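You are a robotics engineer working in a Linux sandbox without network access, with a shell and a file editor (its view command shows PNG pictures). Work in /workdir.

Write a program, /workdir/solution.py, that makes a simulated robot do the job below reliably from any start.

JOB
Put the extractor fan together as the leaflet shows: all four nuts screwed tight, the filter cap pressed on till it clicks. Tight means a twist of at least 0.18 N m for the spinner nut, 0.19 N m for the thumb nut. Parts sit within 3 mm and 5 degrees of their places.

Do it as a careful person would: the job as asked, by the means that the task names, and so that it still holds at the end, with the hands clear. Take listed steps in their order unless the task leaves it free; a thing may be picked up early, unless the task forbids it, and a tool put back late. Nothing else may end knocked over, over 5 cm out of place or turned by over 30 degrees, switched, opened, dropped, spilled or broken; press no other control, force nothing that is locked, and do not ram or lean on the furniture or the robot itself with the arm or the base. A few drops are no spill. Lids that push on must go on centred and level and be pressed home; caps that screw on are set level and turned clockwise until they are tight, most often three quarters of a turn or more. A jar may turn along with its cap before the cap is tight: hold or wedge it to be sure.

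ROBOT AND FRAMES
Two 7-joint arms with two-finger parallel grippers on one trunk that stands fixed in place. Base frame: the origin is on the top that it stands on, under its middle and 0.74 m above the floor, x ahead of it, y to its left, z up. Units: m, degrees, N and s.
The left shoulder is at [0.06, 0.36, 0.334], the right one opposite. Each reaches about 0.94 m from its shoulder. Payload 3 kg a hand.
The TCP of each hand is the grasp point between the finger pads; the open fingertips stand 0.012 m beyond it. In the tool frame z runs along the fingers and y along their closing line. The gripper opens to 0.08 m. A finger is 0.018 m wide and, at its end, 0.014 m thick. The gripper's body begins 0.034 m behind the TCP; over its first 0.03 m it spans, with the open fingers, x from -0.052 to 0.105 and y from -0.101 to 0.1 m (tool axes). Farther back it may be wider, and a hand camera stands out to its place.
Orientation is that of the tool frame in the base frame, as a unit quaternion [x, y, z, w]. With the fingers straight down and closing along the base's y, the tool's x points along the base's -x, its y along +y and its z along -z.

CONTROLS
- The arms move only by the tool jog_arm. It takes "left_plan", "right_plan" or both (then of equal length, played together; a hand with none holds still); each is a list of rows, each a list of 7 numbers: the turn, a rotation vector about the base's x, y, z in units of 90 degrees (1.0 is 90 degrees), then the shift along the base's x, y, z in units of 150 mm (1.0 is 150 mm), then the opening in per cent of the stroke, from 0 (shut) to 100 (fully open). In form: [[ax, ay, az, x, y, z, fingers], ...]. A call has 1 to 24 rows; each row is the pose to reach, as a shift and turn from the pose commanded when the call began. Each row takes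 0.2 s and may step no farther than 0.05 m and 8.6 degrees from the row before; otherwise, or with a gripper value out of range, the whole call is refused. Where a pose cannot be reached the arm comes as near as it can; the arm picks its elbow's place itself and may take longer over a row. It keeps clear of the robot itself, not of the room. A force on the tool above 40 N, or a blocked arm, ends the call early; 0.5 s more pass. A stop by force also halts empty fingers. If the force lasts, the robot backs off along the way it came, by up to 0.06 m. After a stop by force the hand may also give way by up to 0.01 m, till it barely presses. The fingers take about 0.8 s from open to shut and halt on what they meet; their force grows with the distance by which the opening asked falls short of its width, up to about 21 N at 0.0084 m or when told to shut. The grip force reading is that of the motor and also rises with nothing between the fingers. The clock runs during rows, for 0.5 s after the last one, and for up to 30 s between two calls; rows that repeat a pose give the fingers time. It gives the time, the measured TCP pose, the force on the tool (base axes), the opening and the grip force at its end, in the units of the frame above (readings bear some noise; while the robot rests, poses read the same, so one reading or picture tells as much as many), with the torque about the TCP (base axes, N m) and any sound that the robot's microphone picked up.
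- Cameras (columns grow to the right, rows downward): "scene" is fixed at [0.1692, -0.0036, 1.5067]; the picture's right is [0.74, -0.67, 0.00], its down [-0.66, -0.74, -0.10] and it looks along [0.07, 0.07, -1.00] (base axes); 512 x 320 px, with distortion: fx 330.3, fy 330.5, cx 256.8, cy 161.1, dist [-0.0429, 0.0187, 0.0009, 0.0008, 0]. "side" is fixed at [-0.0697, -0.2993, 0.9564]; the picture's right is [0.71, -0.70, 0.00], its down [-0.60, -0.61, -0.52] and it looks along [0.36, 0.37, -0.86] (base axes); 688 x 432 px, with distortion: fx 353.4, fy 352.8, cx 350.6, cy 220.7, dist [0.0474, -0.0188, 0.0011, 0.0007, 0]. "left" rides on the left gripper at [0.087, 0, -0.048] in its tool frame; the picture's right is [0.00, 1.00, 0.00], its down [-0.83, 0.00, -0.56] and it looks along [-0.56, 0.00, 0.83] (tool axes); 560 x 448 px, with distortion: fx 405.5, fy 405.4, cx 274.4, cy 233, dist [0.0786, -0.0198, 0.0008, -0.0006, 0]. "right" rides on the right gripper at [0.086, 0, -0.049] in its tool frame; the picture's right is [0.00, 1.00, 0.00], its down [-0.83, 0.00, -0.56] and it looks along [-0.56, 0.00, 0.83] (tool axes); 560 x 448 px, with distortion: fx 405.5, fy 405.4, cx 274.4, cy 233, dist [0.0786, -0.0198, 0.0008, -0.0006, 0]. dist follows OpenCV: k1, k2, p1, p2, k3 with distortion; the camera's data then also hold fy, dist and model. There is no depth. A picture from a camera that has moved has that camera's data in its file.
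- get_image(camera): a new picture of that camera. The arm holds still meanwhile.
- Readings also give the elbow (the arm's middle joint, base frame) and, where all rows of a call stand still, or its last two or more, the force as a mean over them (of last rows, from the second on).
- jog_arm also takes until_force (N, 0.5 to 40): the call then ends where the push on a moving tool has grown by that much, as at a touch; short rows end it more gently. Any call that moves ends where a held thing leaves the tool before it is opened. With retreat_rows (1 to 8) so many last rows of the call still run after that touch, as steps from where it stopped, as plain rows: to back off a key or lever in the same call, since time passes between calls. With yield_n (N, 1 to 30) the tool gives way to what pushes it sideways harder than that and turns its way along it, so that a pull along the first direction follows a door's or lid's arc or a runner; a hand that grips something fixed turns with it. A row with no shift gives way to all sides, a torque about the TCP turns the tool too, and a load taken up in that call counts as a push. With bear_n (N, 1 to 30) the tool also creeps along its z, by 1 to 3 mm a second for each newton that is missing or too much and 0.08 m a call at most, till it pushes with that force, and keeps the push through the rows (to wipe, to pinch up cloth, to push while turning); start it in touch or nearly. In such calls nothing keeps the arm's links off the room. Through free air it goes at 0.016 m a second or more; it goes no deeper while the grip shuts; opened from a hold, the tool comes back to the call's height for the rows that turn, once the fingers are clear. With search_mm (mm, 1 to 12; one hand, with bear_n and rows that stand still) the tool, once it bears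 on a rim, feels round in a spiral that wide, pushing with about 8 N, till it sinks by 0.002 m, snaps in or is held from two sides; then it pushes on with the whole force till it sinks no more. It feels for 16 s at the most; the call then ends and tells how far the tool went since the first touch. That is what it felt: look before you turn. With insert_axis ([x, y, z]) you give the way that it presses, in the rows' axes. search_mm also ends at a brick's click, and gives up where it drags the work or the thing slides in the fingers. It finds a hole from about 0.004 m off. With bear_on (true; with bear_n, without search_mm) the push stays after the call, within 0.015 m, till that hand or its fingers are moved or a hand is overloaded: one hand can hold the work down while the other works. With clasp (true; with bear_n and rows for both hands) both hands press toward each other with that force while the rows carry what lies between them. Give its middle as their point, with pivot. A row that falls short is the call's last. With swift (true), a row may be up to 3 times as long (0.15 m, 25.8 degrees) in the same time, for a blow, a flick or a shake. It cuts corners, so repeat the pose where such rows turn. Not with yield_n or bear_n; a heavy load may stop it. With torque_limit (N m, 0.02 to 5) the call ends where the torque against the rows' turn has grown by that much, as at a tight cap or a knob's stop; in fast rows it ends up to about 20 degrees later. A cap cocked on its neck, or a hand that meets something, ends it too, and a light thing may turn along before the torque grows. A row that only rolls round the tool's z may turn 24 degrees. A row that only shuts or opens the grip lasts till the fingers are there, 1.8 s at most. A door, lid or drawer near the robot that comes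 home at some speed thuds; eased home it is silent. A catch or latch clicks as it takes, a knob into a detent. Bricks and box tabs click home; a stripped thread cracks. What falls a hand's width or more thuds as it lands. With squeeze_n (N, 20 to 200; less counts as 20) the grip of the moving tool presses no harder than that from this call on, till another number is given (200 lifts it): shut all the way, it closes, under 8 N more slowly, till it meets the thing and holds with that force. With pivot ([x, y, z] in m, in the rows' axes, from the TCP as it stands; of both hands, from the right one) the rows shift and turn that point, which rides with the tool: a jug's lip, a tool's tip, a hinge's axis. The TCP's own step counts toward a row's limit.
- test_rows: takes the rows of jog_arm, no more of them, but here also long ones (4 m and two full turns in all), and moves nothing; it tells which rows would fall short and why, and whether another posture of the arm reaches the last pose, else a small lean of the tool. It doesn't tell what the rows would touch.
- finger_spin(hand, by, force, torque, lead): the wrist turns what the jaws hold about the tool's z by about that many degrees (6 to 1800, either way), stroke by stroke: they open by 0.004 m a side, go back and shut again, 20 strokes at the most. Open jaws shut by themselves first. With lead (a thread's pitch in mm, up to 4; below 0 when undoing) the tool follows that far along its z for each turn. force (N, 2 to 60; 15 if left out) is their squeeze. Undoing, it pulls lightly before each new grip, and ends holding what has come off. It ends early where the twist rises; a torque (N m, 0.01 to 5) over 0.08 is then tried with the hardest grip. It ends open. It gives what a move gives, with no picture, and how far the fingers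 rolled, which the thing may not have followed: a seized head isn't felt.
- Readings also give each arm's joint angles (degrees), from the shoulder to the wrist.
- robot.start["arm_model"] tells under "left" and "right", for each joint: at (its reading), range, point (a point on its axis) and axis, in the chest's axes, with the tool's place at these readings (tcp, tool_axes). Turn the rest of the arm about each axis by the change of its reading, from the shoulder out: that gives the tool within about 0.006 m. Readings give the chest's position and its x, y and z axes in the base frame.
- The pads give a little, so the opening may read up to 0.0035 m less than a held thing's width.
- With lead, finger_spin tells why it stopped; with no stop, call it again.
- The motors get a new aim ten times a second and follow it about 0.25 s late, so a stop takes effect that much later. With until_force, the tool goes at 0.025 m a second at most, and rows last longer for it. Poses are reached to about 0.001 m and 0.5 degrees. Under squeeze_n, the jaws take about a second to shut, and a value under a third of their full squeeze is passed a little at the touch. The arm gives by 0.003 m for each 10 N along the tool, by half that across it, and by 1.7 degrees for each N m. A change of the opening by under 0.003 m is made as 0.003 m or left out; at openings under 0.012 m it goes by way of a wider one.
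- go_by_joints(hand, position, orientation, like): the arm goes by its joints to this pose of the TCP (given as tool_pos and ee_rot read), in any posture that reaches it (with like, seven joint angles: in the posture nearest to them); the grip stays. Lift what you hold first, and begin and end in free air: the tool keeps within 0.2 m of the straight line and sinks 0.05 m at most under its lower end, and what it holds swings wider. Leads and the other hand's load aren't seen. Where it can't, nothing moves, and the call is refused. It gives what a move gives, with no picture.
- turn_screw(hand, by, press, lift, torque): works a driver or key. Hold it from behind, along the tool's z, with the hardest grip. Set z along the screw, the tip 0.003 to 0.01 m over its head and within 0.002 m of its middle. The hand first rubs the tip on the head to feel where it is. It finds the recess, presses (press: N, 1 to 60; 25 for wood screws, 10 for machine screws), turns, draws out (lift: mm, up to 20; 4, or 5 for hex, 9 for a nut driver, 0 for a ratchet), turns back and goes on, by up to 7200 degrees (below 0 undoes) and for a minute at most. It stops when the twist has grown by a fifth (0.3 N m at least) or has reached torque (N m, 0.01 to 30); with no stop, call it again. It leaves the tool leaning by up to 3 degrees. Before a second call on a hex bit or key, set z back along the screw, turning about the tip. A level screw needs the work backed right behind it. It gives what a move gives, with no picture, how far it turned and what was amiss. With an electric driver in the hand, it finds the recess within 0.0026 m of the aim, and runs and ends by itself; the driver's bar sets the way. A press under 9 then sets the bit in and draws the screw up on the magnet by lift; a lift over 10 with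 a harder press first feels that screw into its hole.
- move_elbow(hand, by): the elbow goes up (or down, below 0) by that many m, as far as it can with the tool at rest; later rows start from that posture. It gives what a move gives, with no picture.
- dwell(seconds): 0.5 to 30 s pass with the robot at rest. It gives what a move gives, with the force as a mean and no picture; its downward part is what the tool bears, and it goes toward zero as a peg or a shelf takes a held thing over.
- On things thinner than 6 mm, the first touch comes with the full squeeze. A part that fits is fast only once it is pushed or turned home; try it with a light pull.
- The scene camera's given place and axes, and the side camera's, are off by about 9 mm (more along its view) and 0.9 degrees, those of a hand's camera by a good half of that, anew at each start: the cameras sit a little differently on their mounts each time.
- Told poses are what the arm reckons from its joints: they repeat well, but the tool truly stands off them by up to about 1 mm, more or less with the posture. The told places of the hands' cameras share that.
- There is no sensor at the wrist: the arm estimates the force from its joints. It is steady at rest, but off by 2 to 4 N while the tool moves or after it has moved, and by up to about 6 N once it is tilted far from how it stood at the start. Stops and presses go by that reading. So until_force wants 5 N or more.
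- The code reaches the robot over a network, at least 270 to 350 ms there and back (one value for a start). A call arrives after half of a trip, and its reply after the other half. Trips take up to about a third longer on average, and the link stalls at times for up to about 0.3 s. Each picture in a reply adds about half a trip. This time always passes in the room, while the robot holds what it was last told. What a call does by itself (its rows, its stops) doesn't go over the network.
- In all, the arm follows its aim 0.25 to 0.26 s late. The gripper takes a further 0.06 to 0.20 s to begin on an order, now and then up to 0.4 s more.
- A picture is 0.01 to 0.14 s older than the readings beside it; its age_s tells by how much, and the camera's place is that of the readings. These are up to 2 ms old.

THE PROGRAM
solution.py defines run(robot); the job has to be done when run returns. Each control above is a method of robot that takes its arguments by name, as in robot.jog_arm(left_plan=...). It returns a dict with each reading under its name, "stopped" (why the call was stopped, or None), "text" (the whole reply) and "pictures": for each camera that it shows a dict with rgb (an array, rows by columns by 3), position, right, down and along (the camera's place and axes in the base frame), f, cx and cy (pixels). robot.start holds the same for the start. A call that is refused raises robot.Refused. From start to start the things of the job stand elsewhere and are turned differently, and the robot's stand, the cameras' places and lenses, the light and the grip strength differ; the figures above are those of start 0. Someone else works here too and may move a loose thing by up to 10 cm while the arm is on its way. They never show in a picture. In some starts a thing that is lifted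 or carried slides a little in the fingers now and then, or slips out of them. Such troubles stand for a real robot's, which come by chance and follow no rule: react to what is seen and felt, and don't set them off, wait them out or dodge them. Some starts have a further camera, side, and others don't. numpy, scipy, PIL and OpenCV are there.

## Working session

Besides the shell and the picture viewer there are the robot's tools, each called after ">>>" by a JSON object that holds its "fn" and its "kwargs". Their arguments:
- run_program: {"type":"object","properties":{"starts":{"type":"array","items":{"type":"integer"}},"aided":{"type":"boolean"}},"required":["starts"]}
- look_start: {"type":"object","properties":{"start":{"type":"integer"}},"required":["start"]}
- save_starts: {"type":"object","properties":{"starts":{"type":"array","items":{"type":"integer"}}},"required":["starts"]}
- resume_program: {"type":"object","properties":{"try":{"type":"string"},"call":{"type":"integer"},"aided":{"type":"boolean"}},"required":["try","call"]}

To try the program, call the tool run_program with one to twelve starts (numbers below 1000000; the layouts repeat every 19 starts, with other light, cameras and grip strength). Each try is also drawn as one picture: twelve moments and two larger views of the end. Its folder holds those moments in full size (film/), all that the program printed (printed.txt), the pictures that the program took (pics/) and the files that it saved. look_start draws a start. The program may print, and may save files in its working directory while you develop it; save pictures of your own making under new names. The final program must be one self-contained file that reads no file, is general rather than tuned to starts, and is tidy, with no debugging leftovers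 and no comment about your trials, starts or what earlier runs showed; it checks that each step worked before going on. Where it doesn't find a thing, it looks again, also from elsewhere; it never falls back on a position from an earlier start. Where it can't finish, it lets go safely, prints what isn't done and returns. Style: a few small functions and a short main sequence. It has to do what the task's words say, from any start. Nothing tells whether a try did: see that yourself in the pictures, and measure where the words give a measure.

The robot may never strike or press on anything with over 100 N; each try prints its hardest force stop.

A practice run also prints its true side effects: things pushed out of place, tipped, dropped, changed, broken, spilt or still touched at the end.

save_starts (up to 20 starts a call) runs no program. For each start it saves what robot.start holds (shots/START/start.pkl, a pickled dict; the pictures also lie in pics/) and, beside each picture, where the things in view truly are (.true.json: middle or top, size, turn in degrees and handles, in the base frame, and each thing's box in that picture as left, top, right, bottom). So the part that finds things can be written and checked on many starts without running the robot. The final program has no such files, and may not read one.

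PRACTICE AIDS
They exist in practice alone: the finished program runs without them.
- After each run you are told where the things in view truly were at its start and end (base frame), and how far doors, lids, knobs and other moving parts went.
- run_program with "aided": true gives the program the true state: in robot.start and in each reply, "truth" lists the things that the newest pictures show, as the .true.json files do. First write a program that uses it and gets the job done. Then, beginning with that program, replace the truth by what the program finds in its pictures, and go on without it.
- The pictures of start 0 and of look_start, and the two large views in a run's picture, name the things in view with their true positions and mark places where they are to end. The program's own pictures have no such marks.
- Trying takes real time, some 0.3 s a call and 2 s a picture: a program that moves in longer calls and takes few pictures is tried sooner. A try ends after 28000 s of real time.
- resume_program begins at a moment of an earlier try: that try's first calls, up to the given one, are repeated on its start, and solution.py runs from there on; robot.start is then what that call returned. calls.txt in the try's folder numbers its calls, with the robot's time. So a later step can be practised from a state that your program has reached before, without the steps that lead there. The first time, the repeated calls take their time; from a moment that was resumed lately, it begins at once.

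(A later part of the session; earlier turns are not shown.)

```bash
cd /workdir; wc -l src/*.py; cat src/e_arm.py
```

```text
   56 src/a_head.py
  290 src/b_see.py
  159 src/c_find.py
   55 src/d_room.py
  209 src/e_arm.py
  383 src/f_job.py
 1152 total


# ---------------------------------------------------------------- the arms

def attitude(pose):
    """The tool's rotation: fingers down, the camera toward the pose's heading and raised by its pitch."""
    return Rotation.from_euler("ZXY", [pose[3], 180, pose[4]], degrees=True)


def raised(pose, by):
    return pose + [0, 0, by, 0, 0]


def opening_for(thing):
    return min(thing.kind.width + 0.018, 0.08)


def hand_points(opening):
    """Points on the outside of the fingers, the gripper's body, the camera and the wrist, in the tool's frame."""
    across = np.linspace(-.102, .102, 18)
    return np.array([(x, side * (opening / 2 + y), z) for side in (-1, 1) for x in (-.009, .009)
                     for y, z in ((.004, .012), (.014, .012), (.028, -.015))]
                    + [(x, y, -.034) for x in np.linspace(-.035, .035, 7) for y in across]
                    + [(x, y, -.06) for x in (-.052, .052) for y in across]
                    + [(x, y, -.034) for x in np.linspace(.047, .107, 6) for y in np.linspace(-.03, .03, 6)]
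                    + [(*polar(.06, angle), z) for angle in np.arange(12) * np.pi / 6 for z in (-.12, -.2, -.3)])


class Arm:
    """One arm with its gripper and camera. A pose is x, y, z, heading and pitch."""

    def __init__(self, robot, side):
        self.robot, self.side = robot, side
        self.sign = 1 if side == "left" else -1
        self.base, self.other_base = np.array([[0.06, 0.36 * self.sign], [0.06, -0.36 * self.sign]])
        self.mid_roll = -47 * self.sign
        self.heard_click = False
        self.read(robot.start)
        self.camera = Camera(robot.start["pictures"][side], self.pose[:3], self.rotation)
        self.asked = self.opening
        self.held = None

    def read(self, reply):
        self.reply = reply
        self.heard_click |= "snap" in reply.get("text", "")
        self.opening = reply[self.side + "_opening"]
        self.rotation = Rotation.from_quat(reply[self.side + "_ee_rot"])
        x, y, z = self.rotation.apply([1, 0, 0])
        self.pose = np.r_[reply[self.side + "_tool_pos"], np.degrees([np.arctan2(y, x), np.arcsin(z)])]

    def at(self, radius, azimuth, z, roll, pitch):
        """The pose at this distance and bearing from the arm's base. At roll 0 the camera looks outward."""
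        return np.r_[self.base + polar(radius, np.radians(azimuth)), z, azimuth + 180 + roll, pitch]

    def bearings(self, pose):
        """The numbers with which `at` gives this pose."""
        x, y = pose[:2] - self.base
        azimuth = np.degrees(np.arctan2(y, x))
        roll = (pose[3] - azimuth - self.mid_roll + 30) % 360 - 210 + self.mid_roll
        return np.array([np.hypot(x, y), azimuth, pose[2], roll, pose[4]])

    def bearing_of(self, place):
        """The distance and the bearing of this place from the arm's base."""
        return self.bearings(np.r_[place, 0, 0, 0])[:2]

    def swung(self, pose, degrees):
        """The pose, swung round the arm's base to the right."""
        return self.at(*self.bearings(pose) - [0, degrees, 0, 0, 0])

    def zone(self, near, far):
        """A table map of the places that lie so far from the arm's base."""
        return np.abs(distance_to(self.base) - (near + far) / 2) < (far - near) / 2

    def path(self, stops, step=0.04, turn=8):
        """Poses at most one step apart that sweep round the base from the present pose to each stop in turn."""
        poses, start = [], self.bearings(self.pose)
        for end in map(self.bearings, stops):
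            out, azimuth, up, roll, pitch = end - start
            length = np.linalg.norm([out, np.radians(azimuth) * max(start[0], end[0]), up])
            count = int(max(length / step, np.hypot(azimuth + roll, pitch) / turn)) + 1
            poses += [self.at(*point) for point in np.linspace(start, end, count + 1)[1:]]
            start = end
        return poses

    def rows(self, poses):
        return [np.r_[(attitude(pose) * self.rotation.inv()).as_rotvec() / (np.pi / 2),
                      (pose[:3] - self.pose[:3]) / 0.15] for pose in poses]

    def plan_of(self, rows):
        return {self.side + "_plan": [[*map(float, row), min(float(self.asked) / 0.0008, 100)] for row in rows]}

    def jog(self, rows, **options):
        self.read(self.robot.jog_arm(**self.plan_of(rows), **options))
        if self.held and (self.opening < self.held.kind.width / 2 or "left the tool" in self.reply["text"]):
            lost, self.held = self.held, None
            raise Mishap(f"the {lost.name} slipped out of the fingers")

    def reaches(self, stops):
        rows = self.rows(self.path(stops, step=0.15, turn=30))
        return "every row is in reach" in self.robot.test_rows(**self.plan_of(rows[-24:]))["text"]

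    def go(self, *stops, step=0.04):
        """Moves through free air."""
        poses = self.path(stops, step)
        for chunk in (poses[first:first + 24] for first in range(0, len(poses), 24)):
            self.jog(self.rows(chunk))
            if self.reply["stopped"] or np.linalg.norm(self.pose[:3] - chunk[-1][:3]) > 0.008:
                raise Mishap(f"the {self.side} arm did not get through: {self.reply['stopped']}")

    def go_by_joints(self, pose):
        """Goes to the pose with the elbow over the line from the base to the hand."""
        _, azimuth, _, roll, _ = self.bearings(pose) * -self.sign
        joints = self.reply[self.side + "_joint angles"]
        self.read(self.robot.go_by_joints(hand=self.side, position=pose[:3].tolist(),
                                          orientation=attitude(pose).as_quat().tolist(),
                                          like=[azimuth, 10, 0, joints[3], 0, joints[5], -roll]))

    def straighten(self):
        """Brings back an elbow that has drifted to one side."""
        if abs(self.reply[self.side + "_joint angles"][2]) > 25:
            with suppress(self.robot.Refused):
                self.go_by_joints(self.pose)

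    def lower(self, pose):
        """Goes slowly down toward the pose; tells whether something stopped the hand."""
        height = self.pose[2] - pose[2] - 0.002
        poses = self.path([raised(pose, height)] * 2 + [pose], step=max(height / 15, 0.002))
        self.jog(self.rows(poses[-24:]), until_force=8)
        return bool(self.reply["stopped"])

    def bear(self, force, **options):
        self.jog(np.zeros((2 if options else 10, 6)), bear_n=force, **options)

    def grip(self, opening):
        self.asked = opening
        self.jog(np.zeros((1, 6)))

    def close_on(self, thing):
        self.grip(0)
        play = 0.007 * (thing.tilt > 60)
        if not -0.005 - play < self.opening - thing.kind.width < 0.003 + play:
            self.grip(opening_for(thing))
            raise Mishap(f"the fingers did not close on the {thing.name}")

    def wind_to(self, roll):
        """Rolls the hand, where it stands, to so many degrees from the middle of its range."""
        self.go(self.at(*self.bearings(self.pose)[:3], self.mid_roll + roll, 0))

    def spin(self, nut):
        """Screws down the nut between the fingers for a while; tells whether it has come to its seat.
        It is first turned back a little, since only a twist that rises is felt."""
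        self.wind_to(40)
        self.read(self.robot.finger_spin(hand=self.side, by=1700, lead=LEAD, torque=SEATED_TORQUE))
        seated = "rose to the torque" in (self.reply["stopped"] or "")
        self.grip(opening_for(nut))
        self.wind_to(0)
        return seated

    def stroke(self, nut, by, step, **options):
        """Turns the nut clockwise with the hardest grip; tells whether the stroke ended early."""
        self.wind_to(by / 2)
        self.close_on(nut)
        self.jog([[0, 0, -turn / 90, 0, 0, 0] for turn in range(step, by + 1, step)], **options)
        stopped = self.reply["stopped"]
        self.grip(opening_for(nut))
        return bool(stopped)

    def tighten(self, nut):
        """Turns a seated nut on, well past the twist that is asked, since its reading is unsteady. Fingers that
        slide round the nut before that get a quick stroke, in which they hold better."""
        if not self.stroke(nut, by=60, step=3, torque_limit=AMPLE_TORQUE):
            self.stroke(nut, by=120, step=24)

    def let_go(self, thing):
        self.held = None
        self.grip(opening_for(thing))
        self.go(raised(self.pose, 0.07))
        self.straighten()

    def look(self):
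        return View(self.camera, self.robot.get_image(camera=self.side)["pictures"][self.side], self.opening)

    def hold(self, thing):
        """Notes how the thing lies in the hand; the fingers have pushed it to the middle between them."""
        self.held, self.offset = thing, self.rotation.inv().apply(thing.pose[:3] - self.pose[:3]) * [1, 0, 1]
        self.twist = np.degrees(thing.pose[5]) - self.pose[3]
        self.level = thing.righting(*self.pose[3:])
        self.stays_lying = thing.lying and abs(self.level - self.pose[4]) < 5

    def carried(self, pose):
        """The held thing, upright, with the hand in this pose."""
        foot = pose[:3] + attitude(pose).apply(self.offset)
        return Thing(self.held.name, [*foot, 0, 0, np.radians(pose[3] + self.twist)])

    def aim(self, thing, pose):
        """The pose, turned about like the given one, in which the held thing stands where this one does."""
        pose = pose.copy()
        if thing.keyed and thing.pose[2] > 0:
            pose[3] += (np.degrees(thing.pose[5]) - self.twist - pose[3] + 60) % 120 - 60
        pose[:3] = thing.pose[:3] - attitude(pose).apply(self.offset)
        return pose

    def outline(self, pose):
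        """Points on the outside of the hand and of what it holds."""
        points = hand_points(max(self.asked, self.opening))
        if self.held:
            rings = polar(np.linspace(0, self.held.radius, 9)[:, None], np.arange(48) * np.pi / 24).reshape(-1, 2)
            points = np.vstack([points, self.offset + attitude([0, 0, 0, 0, self.level]).inv().apply(lift(rings, 0))])
        return pose[:3] + attitude(pose).apply(points)
```

```bash
cd /workdir; cat src/f_job.py; cat src/a_head.py
```

```text
# ---------------------------------------------------------------- the job

# Where each arm looks at the table from, as (distance, bearing, height, roll, pitch); it waits at the last.
LOOKOUTS = {"left": [(.48, 15, .42, 0, 25), (.50, -22, .42, 0, 25), (.38, -35, .45, 0, 34), (.38, 20, .45, 65, 15),
                     (.34, 22, .48, 0, 34)],
            "right": [(.42, 55, .45, 0, 34), (.52, 42, .42, 0, 25), (.48, 15, .42, 0, 25), (.36, -5, .48, 0, 34)]}


class Job:
    """What is known of the table, and the moves that are made on it."""

    def __init__(self, robot):
        self.robot = robot
        self.arms = [Arm(robot, side) for side in LOOKOUTS]
        self.wanted = [name for name, kind in KINDS.items() for _ in range(kind.count) if name != "housing"]
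        self.loose, self.fan, self.room, self.bare, self.bench = [], None, None, None, None

    def things(self, but=None):
        """All parts that stand on the table."""
        away = [but] + [arm.held for arm in self.arms]
        return [thing for thing in [self.fan, *self.loose] if thing not in away]

    def next_seat(self):
        return self.fan.seat_for(self.wanted[0], self.wanted.count(self.wanted[0]))

    # ---- looking

    def look_round(self, aside=0):
        """Pictures of the whole table from both hands, from their lookouts or from beside them."""
        views = []
        for arm in self.arms:
            arm.asked, own = 0.08, []
            for lookout in LOOKOUTS[arm.side]:
                arm.go(arm.at(*np.add(lookout, aside)))
                own.append(arm.look())
            arm.camera.wood = np.median([np.percentile(view.tint[:320], 35) for view in own])
            views += own
        return views

    def calibrate_cameras(self, views):
        """Turns each hand round over some small parts to learn how its camera sits."""
        marks = identify(views, [name for name in self.wanted if "nut" in name or name in ("impeller", "sleeve")])
        in_sight = sum(np.exp(-((distance_to(mark.xy) - 0.06) / 0.04) ** 2) for mark in marks)
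        shared = np.all([arm.zone(0.34, 0.60) for arm in self.arms], axis=0) & (TABLE[..., 0] < 0.43)
        spot = TABLE.reshape(-1, 2)[np.argmax(in_sight * shared + shared)]
        for arm in self.arms:
            radius, azimuth = arm.bearing_of(spot)
            own = [view for view in views if view.camera is arm.camera]
            arm.go(arm.at(radius, azimuth, 0.25, arm.mid_roll - 135, 0))
            for roll in range(-135, 136, 54):
                arm.go(arm.at(radius, azimuth, 0.135, arm.mid_roll + roll, 0))
                arm.straighten()
                own.append(arm.look())
            self.park(arm)
            calibrate(arm.camera, own, marks)

    def find_parts(self, views):
        """Finds the fan and the parts that are still to go on it; tells whether all are there."""
        for housing in identify(views, ["housing"]):
            self.fan = self.fan or housing
            self.fan.pose[:2] = housing.xy
        if self.fan:
            stand(self.fan, views)
            self.loose = identify(views, self.wanted, [self.fan])
        if self.bare is not None:
            self.loose = with_fallen(self.loose, self.wanted, lumps(views, self.bare), self.fan)
        return len(self.loose) == len(self.wanted)

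    def survey(self):
        """Finds the parts and all that is in the way; looks again from elsewhere if a part is missing."""
        views = self.look_round()
        if not self.room:
            self.calibrate_cameras(views)
        complete = self.find_parts(views)
        if not complete:
            views += self.look_round(aside=(0.03, -8, -0.04, 0, 0))
            complete = self.find_parts(views)
        need(self.fan, "the housing is not in sight")
        self.room = Room(views, self.things())
        if complete and self.bare is None:
            self.bare = self.room.fixed == 0

    def inspect(self, arm):
        """How far above its seat the hand's camera shows the next part on its pin; None if it is not there."""
        view, seat, whole = arm.look(), self.next_seat(), deepcopy(self.fan)
        whole.take_in(seat)
        locate(whole, view, [], seat.at_studs)
        self.fan.pose = whole.pose
        return rise_of(self.next_seat(), self.fan, view)

    # ---- moving

    def park(self, arm):
        waiting = arm.at(*LOOKOUTS[arm.side][-1])
        if np.linalg.norm(arm.pose[:3] - waiting[:3]) > 0.02:
            radius, azimuth, z, roll, pitch = arm.bearings(arm.pose)
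            above = arm.at(np.clip(radius, 0.34, 0.65), azimuth, max(z, 0.30), roll, min(pitch, 25))
            by_the_wall = self.room and above[1] > self.room.wall - 0.2
            try:
                arm.go(above, arm.swung(above, 20 if by_the_wall else 0), waiting)
            except Mishap:
                arm.go_by_joints(waiting)
            arm.straighten()

    def make_way(self, arm):
        for other in self.arms:
            if other is not arm:
                self.park(other)

    def routes(self, arm, goal, step):
        """Ways to the goal, the best first: the shortest or, with a load, those that lead over bare wood."""
        ways = [[arm.swung(arm.pose, swing), arm.swung(goal, swing)] for swing in (0, 20, 40)]
        toll = np.ones(TABLE.shape[:2])
        if arm.held:
            _, azimuth, *rest = (arm.bearings(arm.pose) + arm.bearings(goal)) / 2
            turns = [arm.at(radius, azimuth + swing, *rest)
                     for radius, swing in product((.36, .44, .52, .60), (-30, -15, 0, 15, 30))]
            ways += [[turn] for turn in turns if turn[0] > 0.2]
            toll += 6 * (self.room.space(self.things()) < arm.held.radius + 0.008)
        routes = [np.array(arm.path([*way, goal], step, turn=4)) for way in ways]
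        return sorted(routes, key=lambda route: toll[cells_of(route[1:])] @ np.hypot(*np.diff(route[:, :2].T)))

    def travel(self, arm, goal):
        """Moves the hand to the goal, clear of the wall and over all that is in the way, but no higher than that."""
        self.make_way(arm)
        heights, step = self.room.heights(self.things(), 0.008), 0.012 if arm.held else 0.02
        for route in self.routes(arm, goal, step):
            route[1:-1, 2] = min(arm.pose[2], goal[2])
            points = np.array([arm.outline(pose) for pose in route])
            if points[..., 1].max() < self.room.wall - 0.005:
                least = route[:, 2] + np.maximum(0.025 - headroom(points, heights).min(1), 0)
                least[1:-1] = ndimage.maximum_filter1d(least[1:-1], 5)
                ahead = step * np.arange(len(route))
                route[:, 2] = (least - np.abs(ahead[:, None] - ahead)).max(1)
                return arm.go(route[0], *route[::2], route[-1], goal, step=2.1 * step)
        raise Mishap("the wall is in the way")

    def grips(self, thing, arms, among, pitches=(-20, 0, 15, 25, 35, 45), headings=ALL_ROUND):
        """The arms and poses, the best first, in which a hand stands at the thing's grip and clear of all else."""
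        maps = [self.room.heights(among, margin, thing) for margin in (0.006, 0.016, 0.03)]
        if thing.tipped:
            headings = thing.lean + CROSSWISE
        hand, options = hand_points(opening_for(thing)), []
        for arm, pitch, heading in product(arms, pitches, headings):
            pose = thing.grip_pose(heading, pitch)
            roll, points = arm.bearings(pose)[3], pose[:3] + attitude(pose).apply(hand)
            wrist = arm.bearings(pose - [*attitude(pose).apply([0, 0, 0.207]), 0, 0])[0]
            near = [np.mean(headroom(points, heights) < 0.0015) for heights in maps]
            if (near[0] == 0 and points[:, 1].max() < self.room.wall - 0.015 and 0.315 - pitch / 1500 < wrist < 0.79
                    and abs(roll - arm.mid_roll) < 130):
                level = thing.righting(heading, pitch)
                strain = (abs(level) / 15 + 3 * (level != 0) + 3 * (max(level, pitch) < 0) - 8 * (level != pitch)
                          + abs(roll - arm.mid_roll) / 300 + 8 * max(abs(wrist - 0.53) - 0.17, 0)
                          + 0.2 * (arm.pose[2] > 0.4))
                crowded = np.linalg.norm(pose[:2] - arm.other_base) < (0.3 if thing.lying else 0.25)
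                options.append((10 * (sum(near) + crowded + (abs(roll) > 55 and pitch > 0)) + strain, arm, pose))
        return [option[1:] for option in sorted(options, key=lambda option: option[0])]

    def plan(self, thing, arms, **choices):
        """The best of the thing's grips that the arm reaches from where it is; None if there is none."""
        options = self.grips(thing, arms, self.things(), **choices)
        for arm, pose in options[:4] + options[4::3]:
            self.make_way(arm)
            if arm.reaches([raised(pose, 0.1), pose]):
                return arm, pose
        return None

    def out_of_the_way(self, part, others=(), **choices):
        """Whether the part, where it stands, leaves room for the fan and can be taken from beside it."""
        gap = np.linalg.norm(part.xy - self.bench.xy) - self.bench.radius
        return gap > max(part.radius + 0.015, 0.06) and self.grips(part, self.arms, [self.bench, *others], **choices)

    # ---- handling loose parts

    def approach(self, thing):
        """Brings an open hand just over the thing and measures its place; follows it if it has been moved."""
        for _ in range(4):
            arm, pose = need(self.plan(thing, self.arms), f"no hand gets at the {thing.name}")
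            arm.asked, axis = opening_for(thing), thing.axis
            self.travel(arm, raised(pose, 0.10))
            for lower in (0.04, 0.02):
                need(locate(thing, arm.look(), self.things(but=thing)) > 0.13, f"the {thing.name} is not where it was")
                planned, pose = pose, thing.grip_pose(*pose[3:])
                if np.linalg.norm(pose - planned) > 0.008 or abs(thing.axis @ axis) < 0.99:
                    break
                arm.go(raised(pose, lower))
            else:
                return arm, pose
        raise Mishap(f"the {thing.name} does not keep its place")

    def take(self, thing):
        """Grips the thing and lifts it a little; gives the arm that holds it."""
        arm, pose = self.approach(thing)
        arm.lower(pose)
        need(arm.pose[2] < pose[2] + 0.003, f"the fingers met something above the {thing.name}")
        arm.close_on(thing)
        arm.hold(thing)
        arm.go(raised(pose, 0.025), step=0.01)
        return arm

    def put_down(self, arm):
        """Stands the held thing on the first of its places that the hand gets at; the last is where it came from."""
        name = arm.held.name
        first = [(Thing(name, self.bench.xy), ALL_ROUND)] if arm.held is self.fan else []
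        for there, headings in chain(first, self.free_places(arm), [(Thing(name, arm.held.xy), ALL_ROUND)]):
            if way := self.plan(there, [arm], pitches=[arm.level], headings=headings):
                pose = arm.aim(there, way[1])
                pose[2] = max(pose[2], 0.019 if arm.level else 0.016)
                self.travel(arm, raised(pose, 0.025))
                arm.lower(raised(pose, -0.002))
                if arm.pose[2] < pose[2] + 0.02:
                    arm.held.pose = arm.carried(arm.pose).pose * [1, 1, 0, 0, 0, 1]
                    return arm.let_go(arm.held)
        raise Mishap(f"there is no room to put the {name} down")

    def free_places(self, arm):
        """The held part at places where a hand can take it again, the best first, with the headings to put it there."""
        space = self.room.space([self.bench, *self.things()]) - arm.held.radius
        good = (space > 0.015) & arm.zone(0.34 - arm.level / 300, 0.72 - arm.level / 300)
        good &= np.any([one.zone(0.34, 0.72) & ~other.zone(0, 0.26) for one, other in permutations(self.arms)], axis=0)
        cost = distance_to(arm.pose[:2]) - 5 * np.minimum(space, 0.07) - 4 * np.minimum(self.room.space([]), 0.13)
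        cost += arm.held.lying * ((TABLE[..., 0] < 0.26) | (distance_to(arm.other_base) < 0.42))
        for spot in TABLE[good][np.argsort(cost[good])][::200][:30]:
            place = Thing(arm.held.name, spot)
            if self.out_of_the_way(place, self.things(), pitches=[0]):
                yield place, self.headings_to_lay(arm, spot) if arm.stays_lying else ALL_ROUND

    def headings_to_lay(self, arm, spot):
        """The headings with which a part that stays lying is left there so that a hand can then stand it up."""
        parts = {heading: Thing(arm.held.name, [*spot, *arm.held.pose[2:5], np.radians(heading + arm.twist)])
                 for heading in arm.bearing_of(spot)[1] + CROSSWISE}
        return [heading for heading, part in parts.items()
                for taker, pose in self.grips(part, self.arms, self.things())[:1]
                if part.righting(*pose[3:]) != pose[4] and abs(taker.bearings(pose)[3]) < 30]

    def set_up(self, _again):
        """Clears a place that both hands reach all round, and stands the housing there."""
        good = np.all([arm.zone(0.43, 0.66) for arm in self.arms], axis=0)
        good &= (self.room.space([]) > 0.13) & (self.room.heights([], 0.2) < 0.115)
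        need(good.any(), "there is no room to work in")
        near = [distance_to(part.xy) < self.fan.radius + max(part.radius + 0.02, 0.065) for part in self.loose]
        cost = np.sum(near, axis=0) - ndimage.distance_transform_edt(good) / 100
        self.bench = Thing("housing", TABLE[good][np.argmin(cost[good])])
        self.bench.bulk.append(Tube(0, 0, 0, self.bench.radius + 0.005, 0, KINDS["cap"].pin))
        for part in self.loose:
            if not self.out_of_the_way(part):
                self.put_down(self.take(part))
        if np.linalg.norm(self.fan.xy - self.bench.xy) > 0.01:
            self.put_down(self.take(self.fan))
        need(np.linalg.norm(self.fan.xy - self.bench.xy) < 0.02, "the housing did not get to its place")

    # ---- putting parts on the fan

    def fetch(self, name):
        """Takes a loose part of that name in an upright hand, and gives that arm."""
        parts = sorted(self.loose, key=lambda part: np.linalg.norm(part.xy - self.fan.xy))
        part = next((part for part in parts if part.name == name and self.plan(part, self.arms)), None)
        for _ in range(5):
            arm = self.take(need(part, f"no {name} is in sight and in reach"))
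            if arm.level == 0 and not part.tipped:
                return arm
            self.put_down(arm)
        raise Mishap(f"no upright hand gets at the {name}")

    def over_seat(self, arm):
        """Brings the hand over the next seat and measures the fan from there; gives the hand's pose."""
        for _ in range(4):
            seat = self.next_seat()
            keyed = seat.keyed and arm.held
            headings = np.degrees(seat.pose[5]) - arm.twist + [0, 120, 240] if keyed else ALL_ROUND
            _, pose = need(self.plan(seat, [arm], pitches=[0], headings=headings), "the hand does not get at the fan")
            self.travel(arm, raised(pose, seat.slide + 0.035))
            blockers = [arm.carried(arm.pose)] if arm.held else []
            need(locate(self.fan, arm.look(), blockers, seat.at_studs) > 0.2, "the fan is not where it was")
            if np.linalg.norm(self.next_seat().xy - pose[:2]) < 0.008:
                return pose
        raise Mishap("the fan does not keep its place")

    def slip_on(self, arm):
        """Lowers the held part over its pin till it rests, feeling for the pin if it stands on the tip."""
        pose, seat = self.over_seat(arm), self.next_seat()
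        pose, rise = arm.aim(seat, pose), THREAD * ("nut" in seat.name)
        arm.go(raised(pose, seat.slide + 0.008))
        allowed = 0.0025
        for _ in range(3):
            need(arm.lower(raised(pose, rise - 0.006)), f"the {seat.name} found nothing to rest on")
            if arm.pose[2] < pose[2] + rise + allowed:
                self.loose.remove(arm.held)
                return arm.let_go(seat)
            arm.bear(7, search_mm=4)
            pose[:2], allowed = arm.pose[:2], min((seat.slide - rise) * 0.6, 0.008)
        raise Mishap(f"the {seat.name} does not go on")

    def screw(self, arm):
        """Turns the nut down till it is tight. That may drag the fan, so the hand is set on afresh for each spell."""
        for _ in range(5):
            seat = self.next_seat()
            pose = arm.at(*arm.bearing_of(seat.xy), seat.pose[2] + 0.019, arm.mid_roll, 0)
            arm.asked = opening_for(seat)
            arm.go(raised(pose, 0.04), raised(pose, 0.04), raised(pose, 0.018))
            arm.lower(pose)
            arm.close_on(seat)
            if seated := arm.spin(seat):
                arm.tighten(seat)
            self.fan.pose[:2] += arm.pose[:2] - seat.xy
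            arm.let_go(seat)
            rise = self.inspect(arm)
            if seated or rise is None:
                return rise
        raise Mishap(f"the {seat.name} does not get tight")

    def press(self, arm):
        """Presses on the middle of the cap with the shut fingers."""
        seat = self.next_seat()
        pose = np.r_[seat.xy, seat.pose[2] + 0.022, arm.pose[3], 0]
        arm.grip(0)
        arm.go(raised(pose, 0.025))
        arm.lower(pose)
        arm.bear(28)
        arm.jog(arm.rows([raised(arm.pose, 0.025)]))
        arm.let_go(seat)
        need(any(one.heard_click for one in self.arms), "the cap does not click")
        return self.inspect(arm)

    def fit(self, again):
        """Puts the next part in its place on the fan and makes it fast. An earlier attempt may have got part way."""
        name, rise = self.wanted[0], None
        if again:
            arm = min(self.arms, key=lambda one: abs(np.linalg.norm(one.base - self.next_seat().xy) - 0.5))
            self.over_seat(arm)
            rise = self.inspect(arm)
        if rise is None:
            arm = self.fetch(name)
            self.slip_on(arm)
            rise = self.inspect(arm)
        if rise is not None and "nut" in name:
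            rise = self.screw(arm)
        if rise is not None and name == "cap":
            rise = self.press(arm)
        need(rise is not None and rise < 0.0035, f"the {name} is not seen in its place")
        self.fan.take_in(self.next_seat())
        self.wanted.pop(0)

    def free_hands(self):
        """Puts down whatever a hand holds, and parks the arms."""
        for arm in self.arms:
            if arm.held:
                try:
                    arm.go(raised(arm.pose, 0.05))
                    self.put_down(arm)
                except Mishap:
                    arm.go_by_joints(arm.at(0.42, -25 * arm.sign, 0.22, arm.mid_roll, 0))
                    raise
        for arm in self.arms:
            self.park(arm)


def attempt(job, step):
    """Does the step; after a mishap it frees the hands, looks at the table afresh and tries again."""
    for count in range(8):
        try:
            if count or not job.room:
                job.free_hands()
                job.survey()
            return step(count > 0)
        except (Mishap, job.robot.Refused) as trouble:
            print("Mishap:", trouble)
    raise Mishap("too many mishaps in one step")


def run(robot):
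    job = Job(robot)
    try:
        attempt(job, job.set_up)
        while job.wanted:
            attempt(job, job.fit)
        print("The fan is put together.")
    except Mishap:
        print("Giving up. Not done:", ", ".join(job.wanted))
    with suppress(Mishap, robot.Refused):
        job.free_hands()
"""Puts the extractor fan together as its leaflet shows, with two arms and their hand cameras."""
from collections import Counter, namedtuple
from contextlib import suppress
from copy import deepcopy
from itertools import chain, permutations, product

import cv2
import numpy as np
from scipy import ndimage
from scipy.optimize import least_squares
from scipy.spatial.transform import Rotation

# A part is a set of upright tubes: (distance from its axis, inner radius, outer radius, bottom, top, bevel).
# A tube off the axis stands there three times, 120 degrees apart. `edged` tubes have edges to measure
# by and `bulk` tubes only take up room. `spokes` are (number, half width, from, to, top). The fingers
# take a part at height `grip`, `width` apart. It goes over a pin that ends at height `pin` and belongs
# at height `seat`. The parts are listed in the leaflet's order.
Kind = namedtuple("Kind", "count grip width pin seat edged bulk spokes", defaults=([], []))
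Tube = namedtuple("Tube", "x y inner outer bottom top bevel", defaults=[0])
STUD_RING, THREAD = 0.088, 0.006
LEAD, SEATED_TORQUE, AMPLE_TORQUE = 1.0, 0.22, 0.5
PITCH_RANGE = (-20, 50)
ALL_ROUND, CROSSWISE = np.arange(0, 360, 10), np.arange(0, 360, 90)
KINDS = {
    "housing": Kind(1, .065, .006, 0, 0,
                    [(0, .078, .0978, 0, .046, .0012), (0, 0, .028, .002, .0286), (0, 0, .009, .030, .0355),
                     (0, 0, .003, .036, .073), (STUD_RING, 0, .003, .046, .082)], [], [(3, .006, .03, .074, .01)]),
    "impeller": Kind(1, .028, .040, .073, .036, [(0, .0034, .020, .0105, .026)], [(0, .021, .070, 0, .013)]),
    "spinner nut": Kind(1, .018, .027, .073, .062, [(0, 0, .0139, .0015, .019, .0043), (0, 0, .003, .0015, .0015)],
                        [(0, 0, .0105, .015, .0182)]),
    "sleeve": Kind(3, .019, .017, .083, .046, [(0, .0033, .0089, .0018, .020)]),
    "grille": Kind(1, .024, .040, .083, .066,
                   [(0, .0742, .0802, 0, .0046), (0, 0, .0202, .004, .030, .0014), (STUD_RING, .0036, .0106, 0, .0041),
                    (0, .0602, .0637, 0, .0044), (0, .0462, .0496, 0, .0044), (0, .0321, .0356, 0, .0044)],
                   [], [(6, .0021, .023, .072, .004)]),
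    "thumb nut": Kind(3, .016, .025, .083, .071, [(0, .003, .0127, .006, .016, .0005), (0, .003, .007, 0, .006)]),
    "filter": Kind(1, .021, .049, .096, .0705, [(0, .0661, .069, 0, .0078), (0, .0207, .025, .0072, .017)],
                   [(0, .025, .066, 0, .007)]),
    "cap": Kind(1, .015, .049, .096, .089, [(0, 0, .025, .0007, .0128)], [(0, 0, .012, .013, .017)]),
}
# The tilts, in degrees, at which a part may come to rest after a fall; the big ones only lean on something.
TILTS = {"housing": [], "spinner nut": [90, 106, 179], "sleeve": [90], "thumb nut": [47, 90, 179],
         **dict.fromkeys(["impeller", "grille", "filter", "cap"], [11, 23])}

CELL = 0.002
TABLE = np.moveaxis(np.mgrid[0:0.73:CELL, -0.70:0.96:CELL], 0, -1).astype(np.float32)


class Mishap(Exception):
    """A step did not go as it should."""


def need(result, trouble):
    if not result:
        raise Mishap(trouble)
    return result
```

```bash
cd /workdir; cat dev/L.sh; cat dev/t45.py; bash dev/L.sh 037_start111 283 305 330
```

```text
#!/bin/bash
awk -v a=$2 -v b=$3 '$1>=a && $1<=b' /workdir/runs/$1/log.txt | sed 's/  */ /g; s/the force on the tool changed by as much as was asked/touch/; s/stopped in row//; s/jog_ //' | { [ "$5" = q ] && cat || sed 's/q \[[^]]*\]//'; } | cut -c1-${4:-200}; echo
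import pickle,sys,glob,numpy as np,re
for d in sorted(glob.glob(f'/workdir/runs/{sys.argv[1]}_*')):
    E=pickle.load(open(d+'/views.pkl','rb')); tracks={}
    for e in E:
        T=e['truth']; h=[t for t in T if t['name']=='fan housing']
        if not h: continue
        h=h[0]
        for t in T:
            if 'nut' in t['name'] and 0.06<t['centre'][2]<0.087 and t['tilt']<5:
                v=np.array(t['centre'][:2])-h['centre'][:2]
                key='S' if 'spinner' in t['name'] else 'T%d'%(round((np.degrees(np.arctan2(v[1],v[0]))-h['yaw']-90)/120)%3)
                if np.hypot(*v)<0.1: tracks.setdefault(key,[]).append((t['centre'][2],t['yaw']-h['yaw']))
    F=re.findall(r'FF (\S+)',open(d+'/log.txt').read())
    print(d[-11:],' '.join(f"{k}:{(v[0][1]-v[-1][1]+180)%360-180:4.0f} ({(v[0][0]-v[-1][0])*1000:.0f})" for k,v in sorted(tracks.items())),F[:4])
 283 736.4 LOC thumb nut [0.3622 0.1728 0.174 ] sup 0.73 n 167 err [-0.8 -0.2] dz -0.0 tilt 0
 284 738.4 . l [0.3627 0.1732 0.0554] w 0.043 F [-1.8, -0.3, 1.0]  
 285 738.4 LOC thumb nut [0.3625 0.1723 0.174 ] sup 0.62 n 225 err [-0.5 -0.7] dz -0.0 tilt 0
 286 740.2 . l [0.3622 0.1723 0.0363] w 0.043 F [-1.6, -0.6, 1.6]  
 287 743.8 l {'until_force': 8} [0.3629 0.1724 0.016 ] w 0.043 F [0.4, -0.3, 2.4]  
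 288 745.3 . l [0.3629 0.1724 0.0159] w 0.0248 F [0.4, -0.3, 2.5]  
 289 746.9 . l [0.3623 0.1723 0.0404] w 0.0248 F [-0.3, 0.4, -0.1]  
 290 746.9 PLAN thumb nut ('left', array([ 0.509, -58.921, 0.087, -51.079, 0. ]))
 291 752.2 . l [ 0.3229 -0.0768 0.1349] w 0.0248 F [-0.4, -0.1, -0.1]  
 292 752.2 HELD thumb nut err [-0.1 -0.9] dz -0.0 tilt 0
 292 752.2 LOC housing [ 0.3455 0.0092 -1.8326] sup 0.55 n 1204 err [-1.5 0.2] dz 0.5 tilt 0 yaw -9.0
 293 755.3 . l [ 0.3219 -0.0749 0.1063] w 0.0248 F [-0.2, -0.1, 0.7]  
 294 758.3 l {'until_force': 8} [ 0.3237 -0.076 0.0954] w 0.0248 F [-1.0, -0.6, 2.2]  [' 10 (left hand): touch']
 295 765.2 l {'bear_n': 7, 'search_mm': 4} [ 0.3267 -0.0731 0.0957] w 0.0248 F [-1.4, -0.5, 2.7]  ['the left tool went since the first touch: [0.003, 0.0029, 0.0001]', ' 2 (left hand): the force on the tool passed its limit at 40 N (the readings are from after the stop)']
 296 766.9 l {'until_force': 8} [ 0.327 -0.0738 0.0955] w 0.0248 F [-1.8, -0.8, 1.9]  [' 4 (left hand): touch']
 297 768.2 . l [ 0.327 -0.0738 0.0954] w 0.0427 F [-1.7, -1.0, 1.3]  
 298 769.6 . l [ 0.3269 -0.0736 0.166 ] w 0.0427 F [0.0, -1.4, 0.8]  
 299 769.6 LOC housing [ 0.3453 0.0093 -1.83 ] sup 0.57 n 1306 err [-1.7 0.3] dz 0.5 tilt 0 yaw -8.9
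 299 769.6 INSPECT thumb nut 1.6 0.32 err [-3.2 -0.8] dz 2.0 tilt 27
 300 773.1 . l [ 0.3228 -0.0754 0.1072] w 0.0427 F [0.0, -0.7, 2.6]  
 301 776.2 l {'until_force': 8} [ 0.323 -0.0761 0.0905] w 0.0427 F [-1.0, 0.0, 2.8]  
 302 782.1 . l [ 0.3243 -0.0769 0.0913] w 0.029 F [3.2, -1.4, 3.5]  
 303 783.8 . l [ 0.3243 -0.0769 0.0913] w 0.043 F [-0.9, 0.1, 2.3]  
 303 783.8 MISHAP the fingers did not close on the thumb nut
 304 789.5 . l [0.4181 0.4233 0.4522] w 0.043 F [-1.0, -1.7, 0.8]  
 305 791.0 . l [0.3753 0.487 0.4803] w 0.043 F [-0.2, -0.1, 1.3]  
```

```bash
cd /workdir; ls; ls runs 2>/dev/null | tail; cat dev/log.py; python3 dev/t45.py 037
```

```text
dev
log.txt
pics
runs
shots
solution.py
src
src_v19
src_v21
src_v22
src_v25
src_v37
start0
tmp
037_start108
037_start109
037_start110
037_start111
037_start112
037_start114
037_start116
037_start117
037_start118
037_start119


# ======== development logging
import json as _json, time as _time, traceback as _tb, pickle as _pk
np.set_printoptions(precision=4, suppress=True, linewidth=200)
_N={'fan housing':'housing','impeller':'impeller','rubber sleeve':'sleeve','fan grille':'grille','grease filter':'filter','spinner nut':'spinner nut','thumb nut':'thumb nut','filter cap':'cap'}
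_S={'t':0,'truth':[],'n':0,'job':None}
_LOG=open('log.txt','w')
def _log(*a): print(f"{_S['n']:4d} {_S['t']:6.1f}",*a,file=_LOG,flush=True)
def _true(thing):
    c=[t for t in _S['truth'] if _N.get(t['name'])==thing.name]
    if not c: return ' (no truth)'
    t=min(c,key=lambda t:np.linalg.norm(np.array(t['centre'])-thing.pose[:3])); p=np.array(t['centre'],float); a=np.radians(t['yaw']+90)
    if thing.name=='grille': p[:2]-=polar(0.0095,a)
    return f" err {((thing.xy-p[:2])*1000).round(1)} dz {(p[2]-t['size'][2]/2-thing.pose[2])*1000:.1f} tilt {t['tilt']}"+(f" yaw {(np.degrees(thing.pose[5]-a)+60)%120-60:.1f}" if thing.keyed else '')
class _Spy:
    def __init__(s,r): s.r=r; s.start=r.start; s.Refused=r.Refused
    def __getattr__(s,k):
        def f(**kw):
            _S['n']+=1
            rep=getattr(s.r,k)(**kw); _S['t']=rep.get('t',_S['t'])
            if k=='get_image': _S['truth']=rep.get('truth',[])
            elif k=='test_rows':
                if 'every row is in reach' not in rep['text']: _log('   test:',rep['text'][:200].replace('\n',' '))
            else:
                side=kw.get('hand') or ('left' if 'left_plan' in kw else 'right')
                ex=[l.split('; the commanded')[0][:120] for l in rep['text'].split('\n') if not l.startswith(('left','right','chest','t:','stops so','hardest','head pan'))]
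                o={a:b for a,b in kw.items() if 'plan' not in a and a not in ('hand','position','orientation','like')}
                _log('  ' if ex or o else '  .',side[0],k[:4],o or '',np.array(rep[side+'_tool_pos']),'w',rep[side+'_opening'],'F',rep[side+'_ft_force'],'q',np.round(rep[side+'_joint angles']).astype(int),ex or '')
            return rep
        return f
def _wrap(cls,name,after):
    old=getattr(cls,name)
    def new(self,*a,**k):
        r=old(self,*a,**k); after(self,r,*a,**k); return r
    setattr(cls,name,new)
_views=[]
def _look(s,v):
    v.n=_S['n']; _S['v']=v; j=_S['job']
    _views.append(dict(n=v.n,side=s.side,opening=s.opening,pose=s.pose,error=s.camera.error,wood=s.camera.wood,tcp=s.camera.tcp,tool=s.camera.tool.as_quat(),truth=_S['truth'],held=s.held and (s.held.name,s.carried(s.pose).pose),fan=j.fan and j.fan.pose.copy(),wanted=list(j.wanted),bench=j.bench and j.bench.xy,loose=[(t.name,t.pose.copy()) for t in j.loose]))
    _pk.dump(_views,open('views.pkl','wb'))
    if s.held: _log('HELD',s.held.name,_true(s.carried(s.pose)))
_wrap(Arm,'look',_look)
_wrap(Arm,'close_on',lambda s,r,t:t.name=='spinner nut' and _log('FF',s.reply[s.side+'_finger_force']))
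_wrap(Job,'__init__',lambda s,r,robot:_S.update(job=s))
_locate=locate
def locate(t,view,bl,turning=True):
    r=_locate(t,view,bl,turning); _log('LOC',t.name,t.pose if t.tipped else t.pose[[0,1,5]],f'sup {support(t,[view],bl):.2f} n {len(view.match(t,1.5,bl)[0])}',_true(t)); return r
_wrap(Job,'plan',lambda s,r,t,*a,**k:_log('PLAN',t.name,r and (r[0].side,r[0].bearings(r[1]).round(3))))
_wrap(Job,'survey',lambda s,r:_log('SURVEY',[(t.name,t.xy.round(3).tolist()) for t in s.things()],'wall',s.room.wall,[a.camera.error for a in s.arms]))
_wrap(Job,'set_up',lambda s,r,again:_log('SETUP',s.bench.xy))
_wrap(Job,'fit',lambda s,r,again:_log('DONE',len(s.wanted),'left'))
_wrap(Job,'inspect',lambda s,r,arm:_log('INSPECT',s.wanted[0],r and round(r*1000,1),round(support(Thing(s.wanted[0],s.next_seat().pose+[0,0,r or 0,0,0,0]),[_S['v']],[s.fan]),2),_true(s.next_seat())))
_wrap(Mishap,'__init__',lambda s,r,*a:_log('MISHAP',*a))
_run=run
def run(robot):
    t0=_time.time()
    try: _run(_Spy(robot))
    except Exception:
        _log(_tb.format_exc()); print(_tb.format_exc()[-100:])
    _log('END real',round(_time.time()-t0),'cpu',round(_time.process_time()))
37_start107 S:  16 (6) T0:  22 (6) T1:  22 (6) T2:  23 (6) ['28.8', '28.7', '29.0', '28.8']
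37_start108 S:  22 (6) T2:  28 (6) ['42.4', '42.2', '42.2', '42.3']
37_start109 S:  21 (6) T0:  22 (6) T1:  39 (6) T2:  27 (6) ['29.7', '29.9', '29.5', '29.9']
37_start110 S:  85 (6) T0:  26 (6) T1:  26 (6) T2:  36 (6) ['40.2', '39.9', '39.9', '40.0']
37_start111 S:  22 (6) T0:  41 (4) ['29.2', '29.0', '28.8', '29.1']
37_start112 S:  18 (6) T0:  30 (6) T1:  22 (6) T2:  22 (6) ['42.8', '42.7', '42.9', '43.0']
37_start114 S:  22 (6) T0:  24 (6) T1:  23 (6) T2:  26 (6) ['22.8', '22.9', '23.2', '23.1']
37_start116 S:  18 (6) T0:  19 (6) T1:  14 (6) T2:  18 (6) ['22.5', '22.3', '21.8', '21.7']
37_start117 S:  23 (6) T0:  25 (6) T1:  28 (6) T2:  22 (6) ['29.5', '28.8', '29.2', '29.2']
37_start118 S:  17 (6) T0:  23 (6) T1:  19 (6) T2:  18 (6) ['21.3', '21.5', '20.9', '20.8']
37_start119 S:  73 (6) T0:  45 (6) T1:  32 (6) T2:  25 (6) ['37.2', '36.8', '37.2', '37.2']
```

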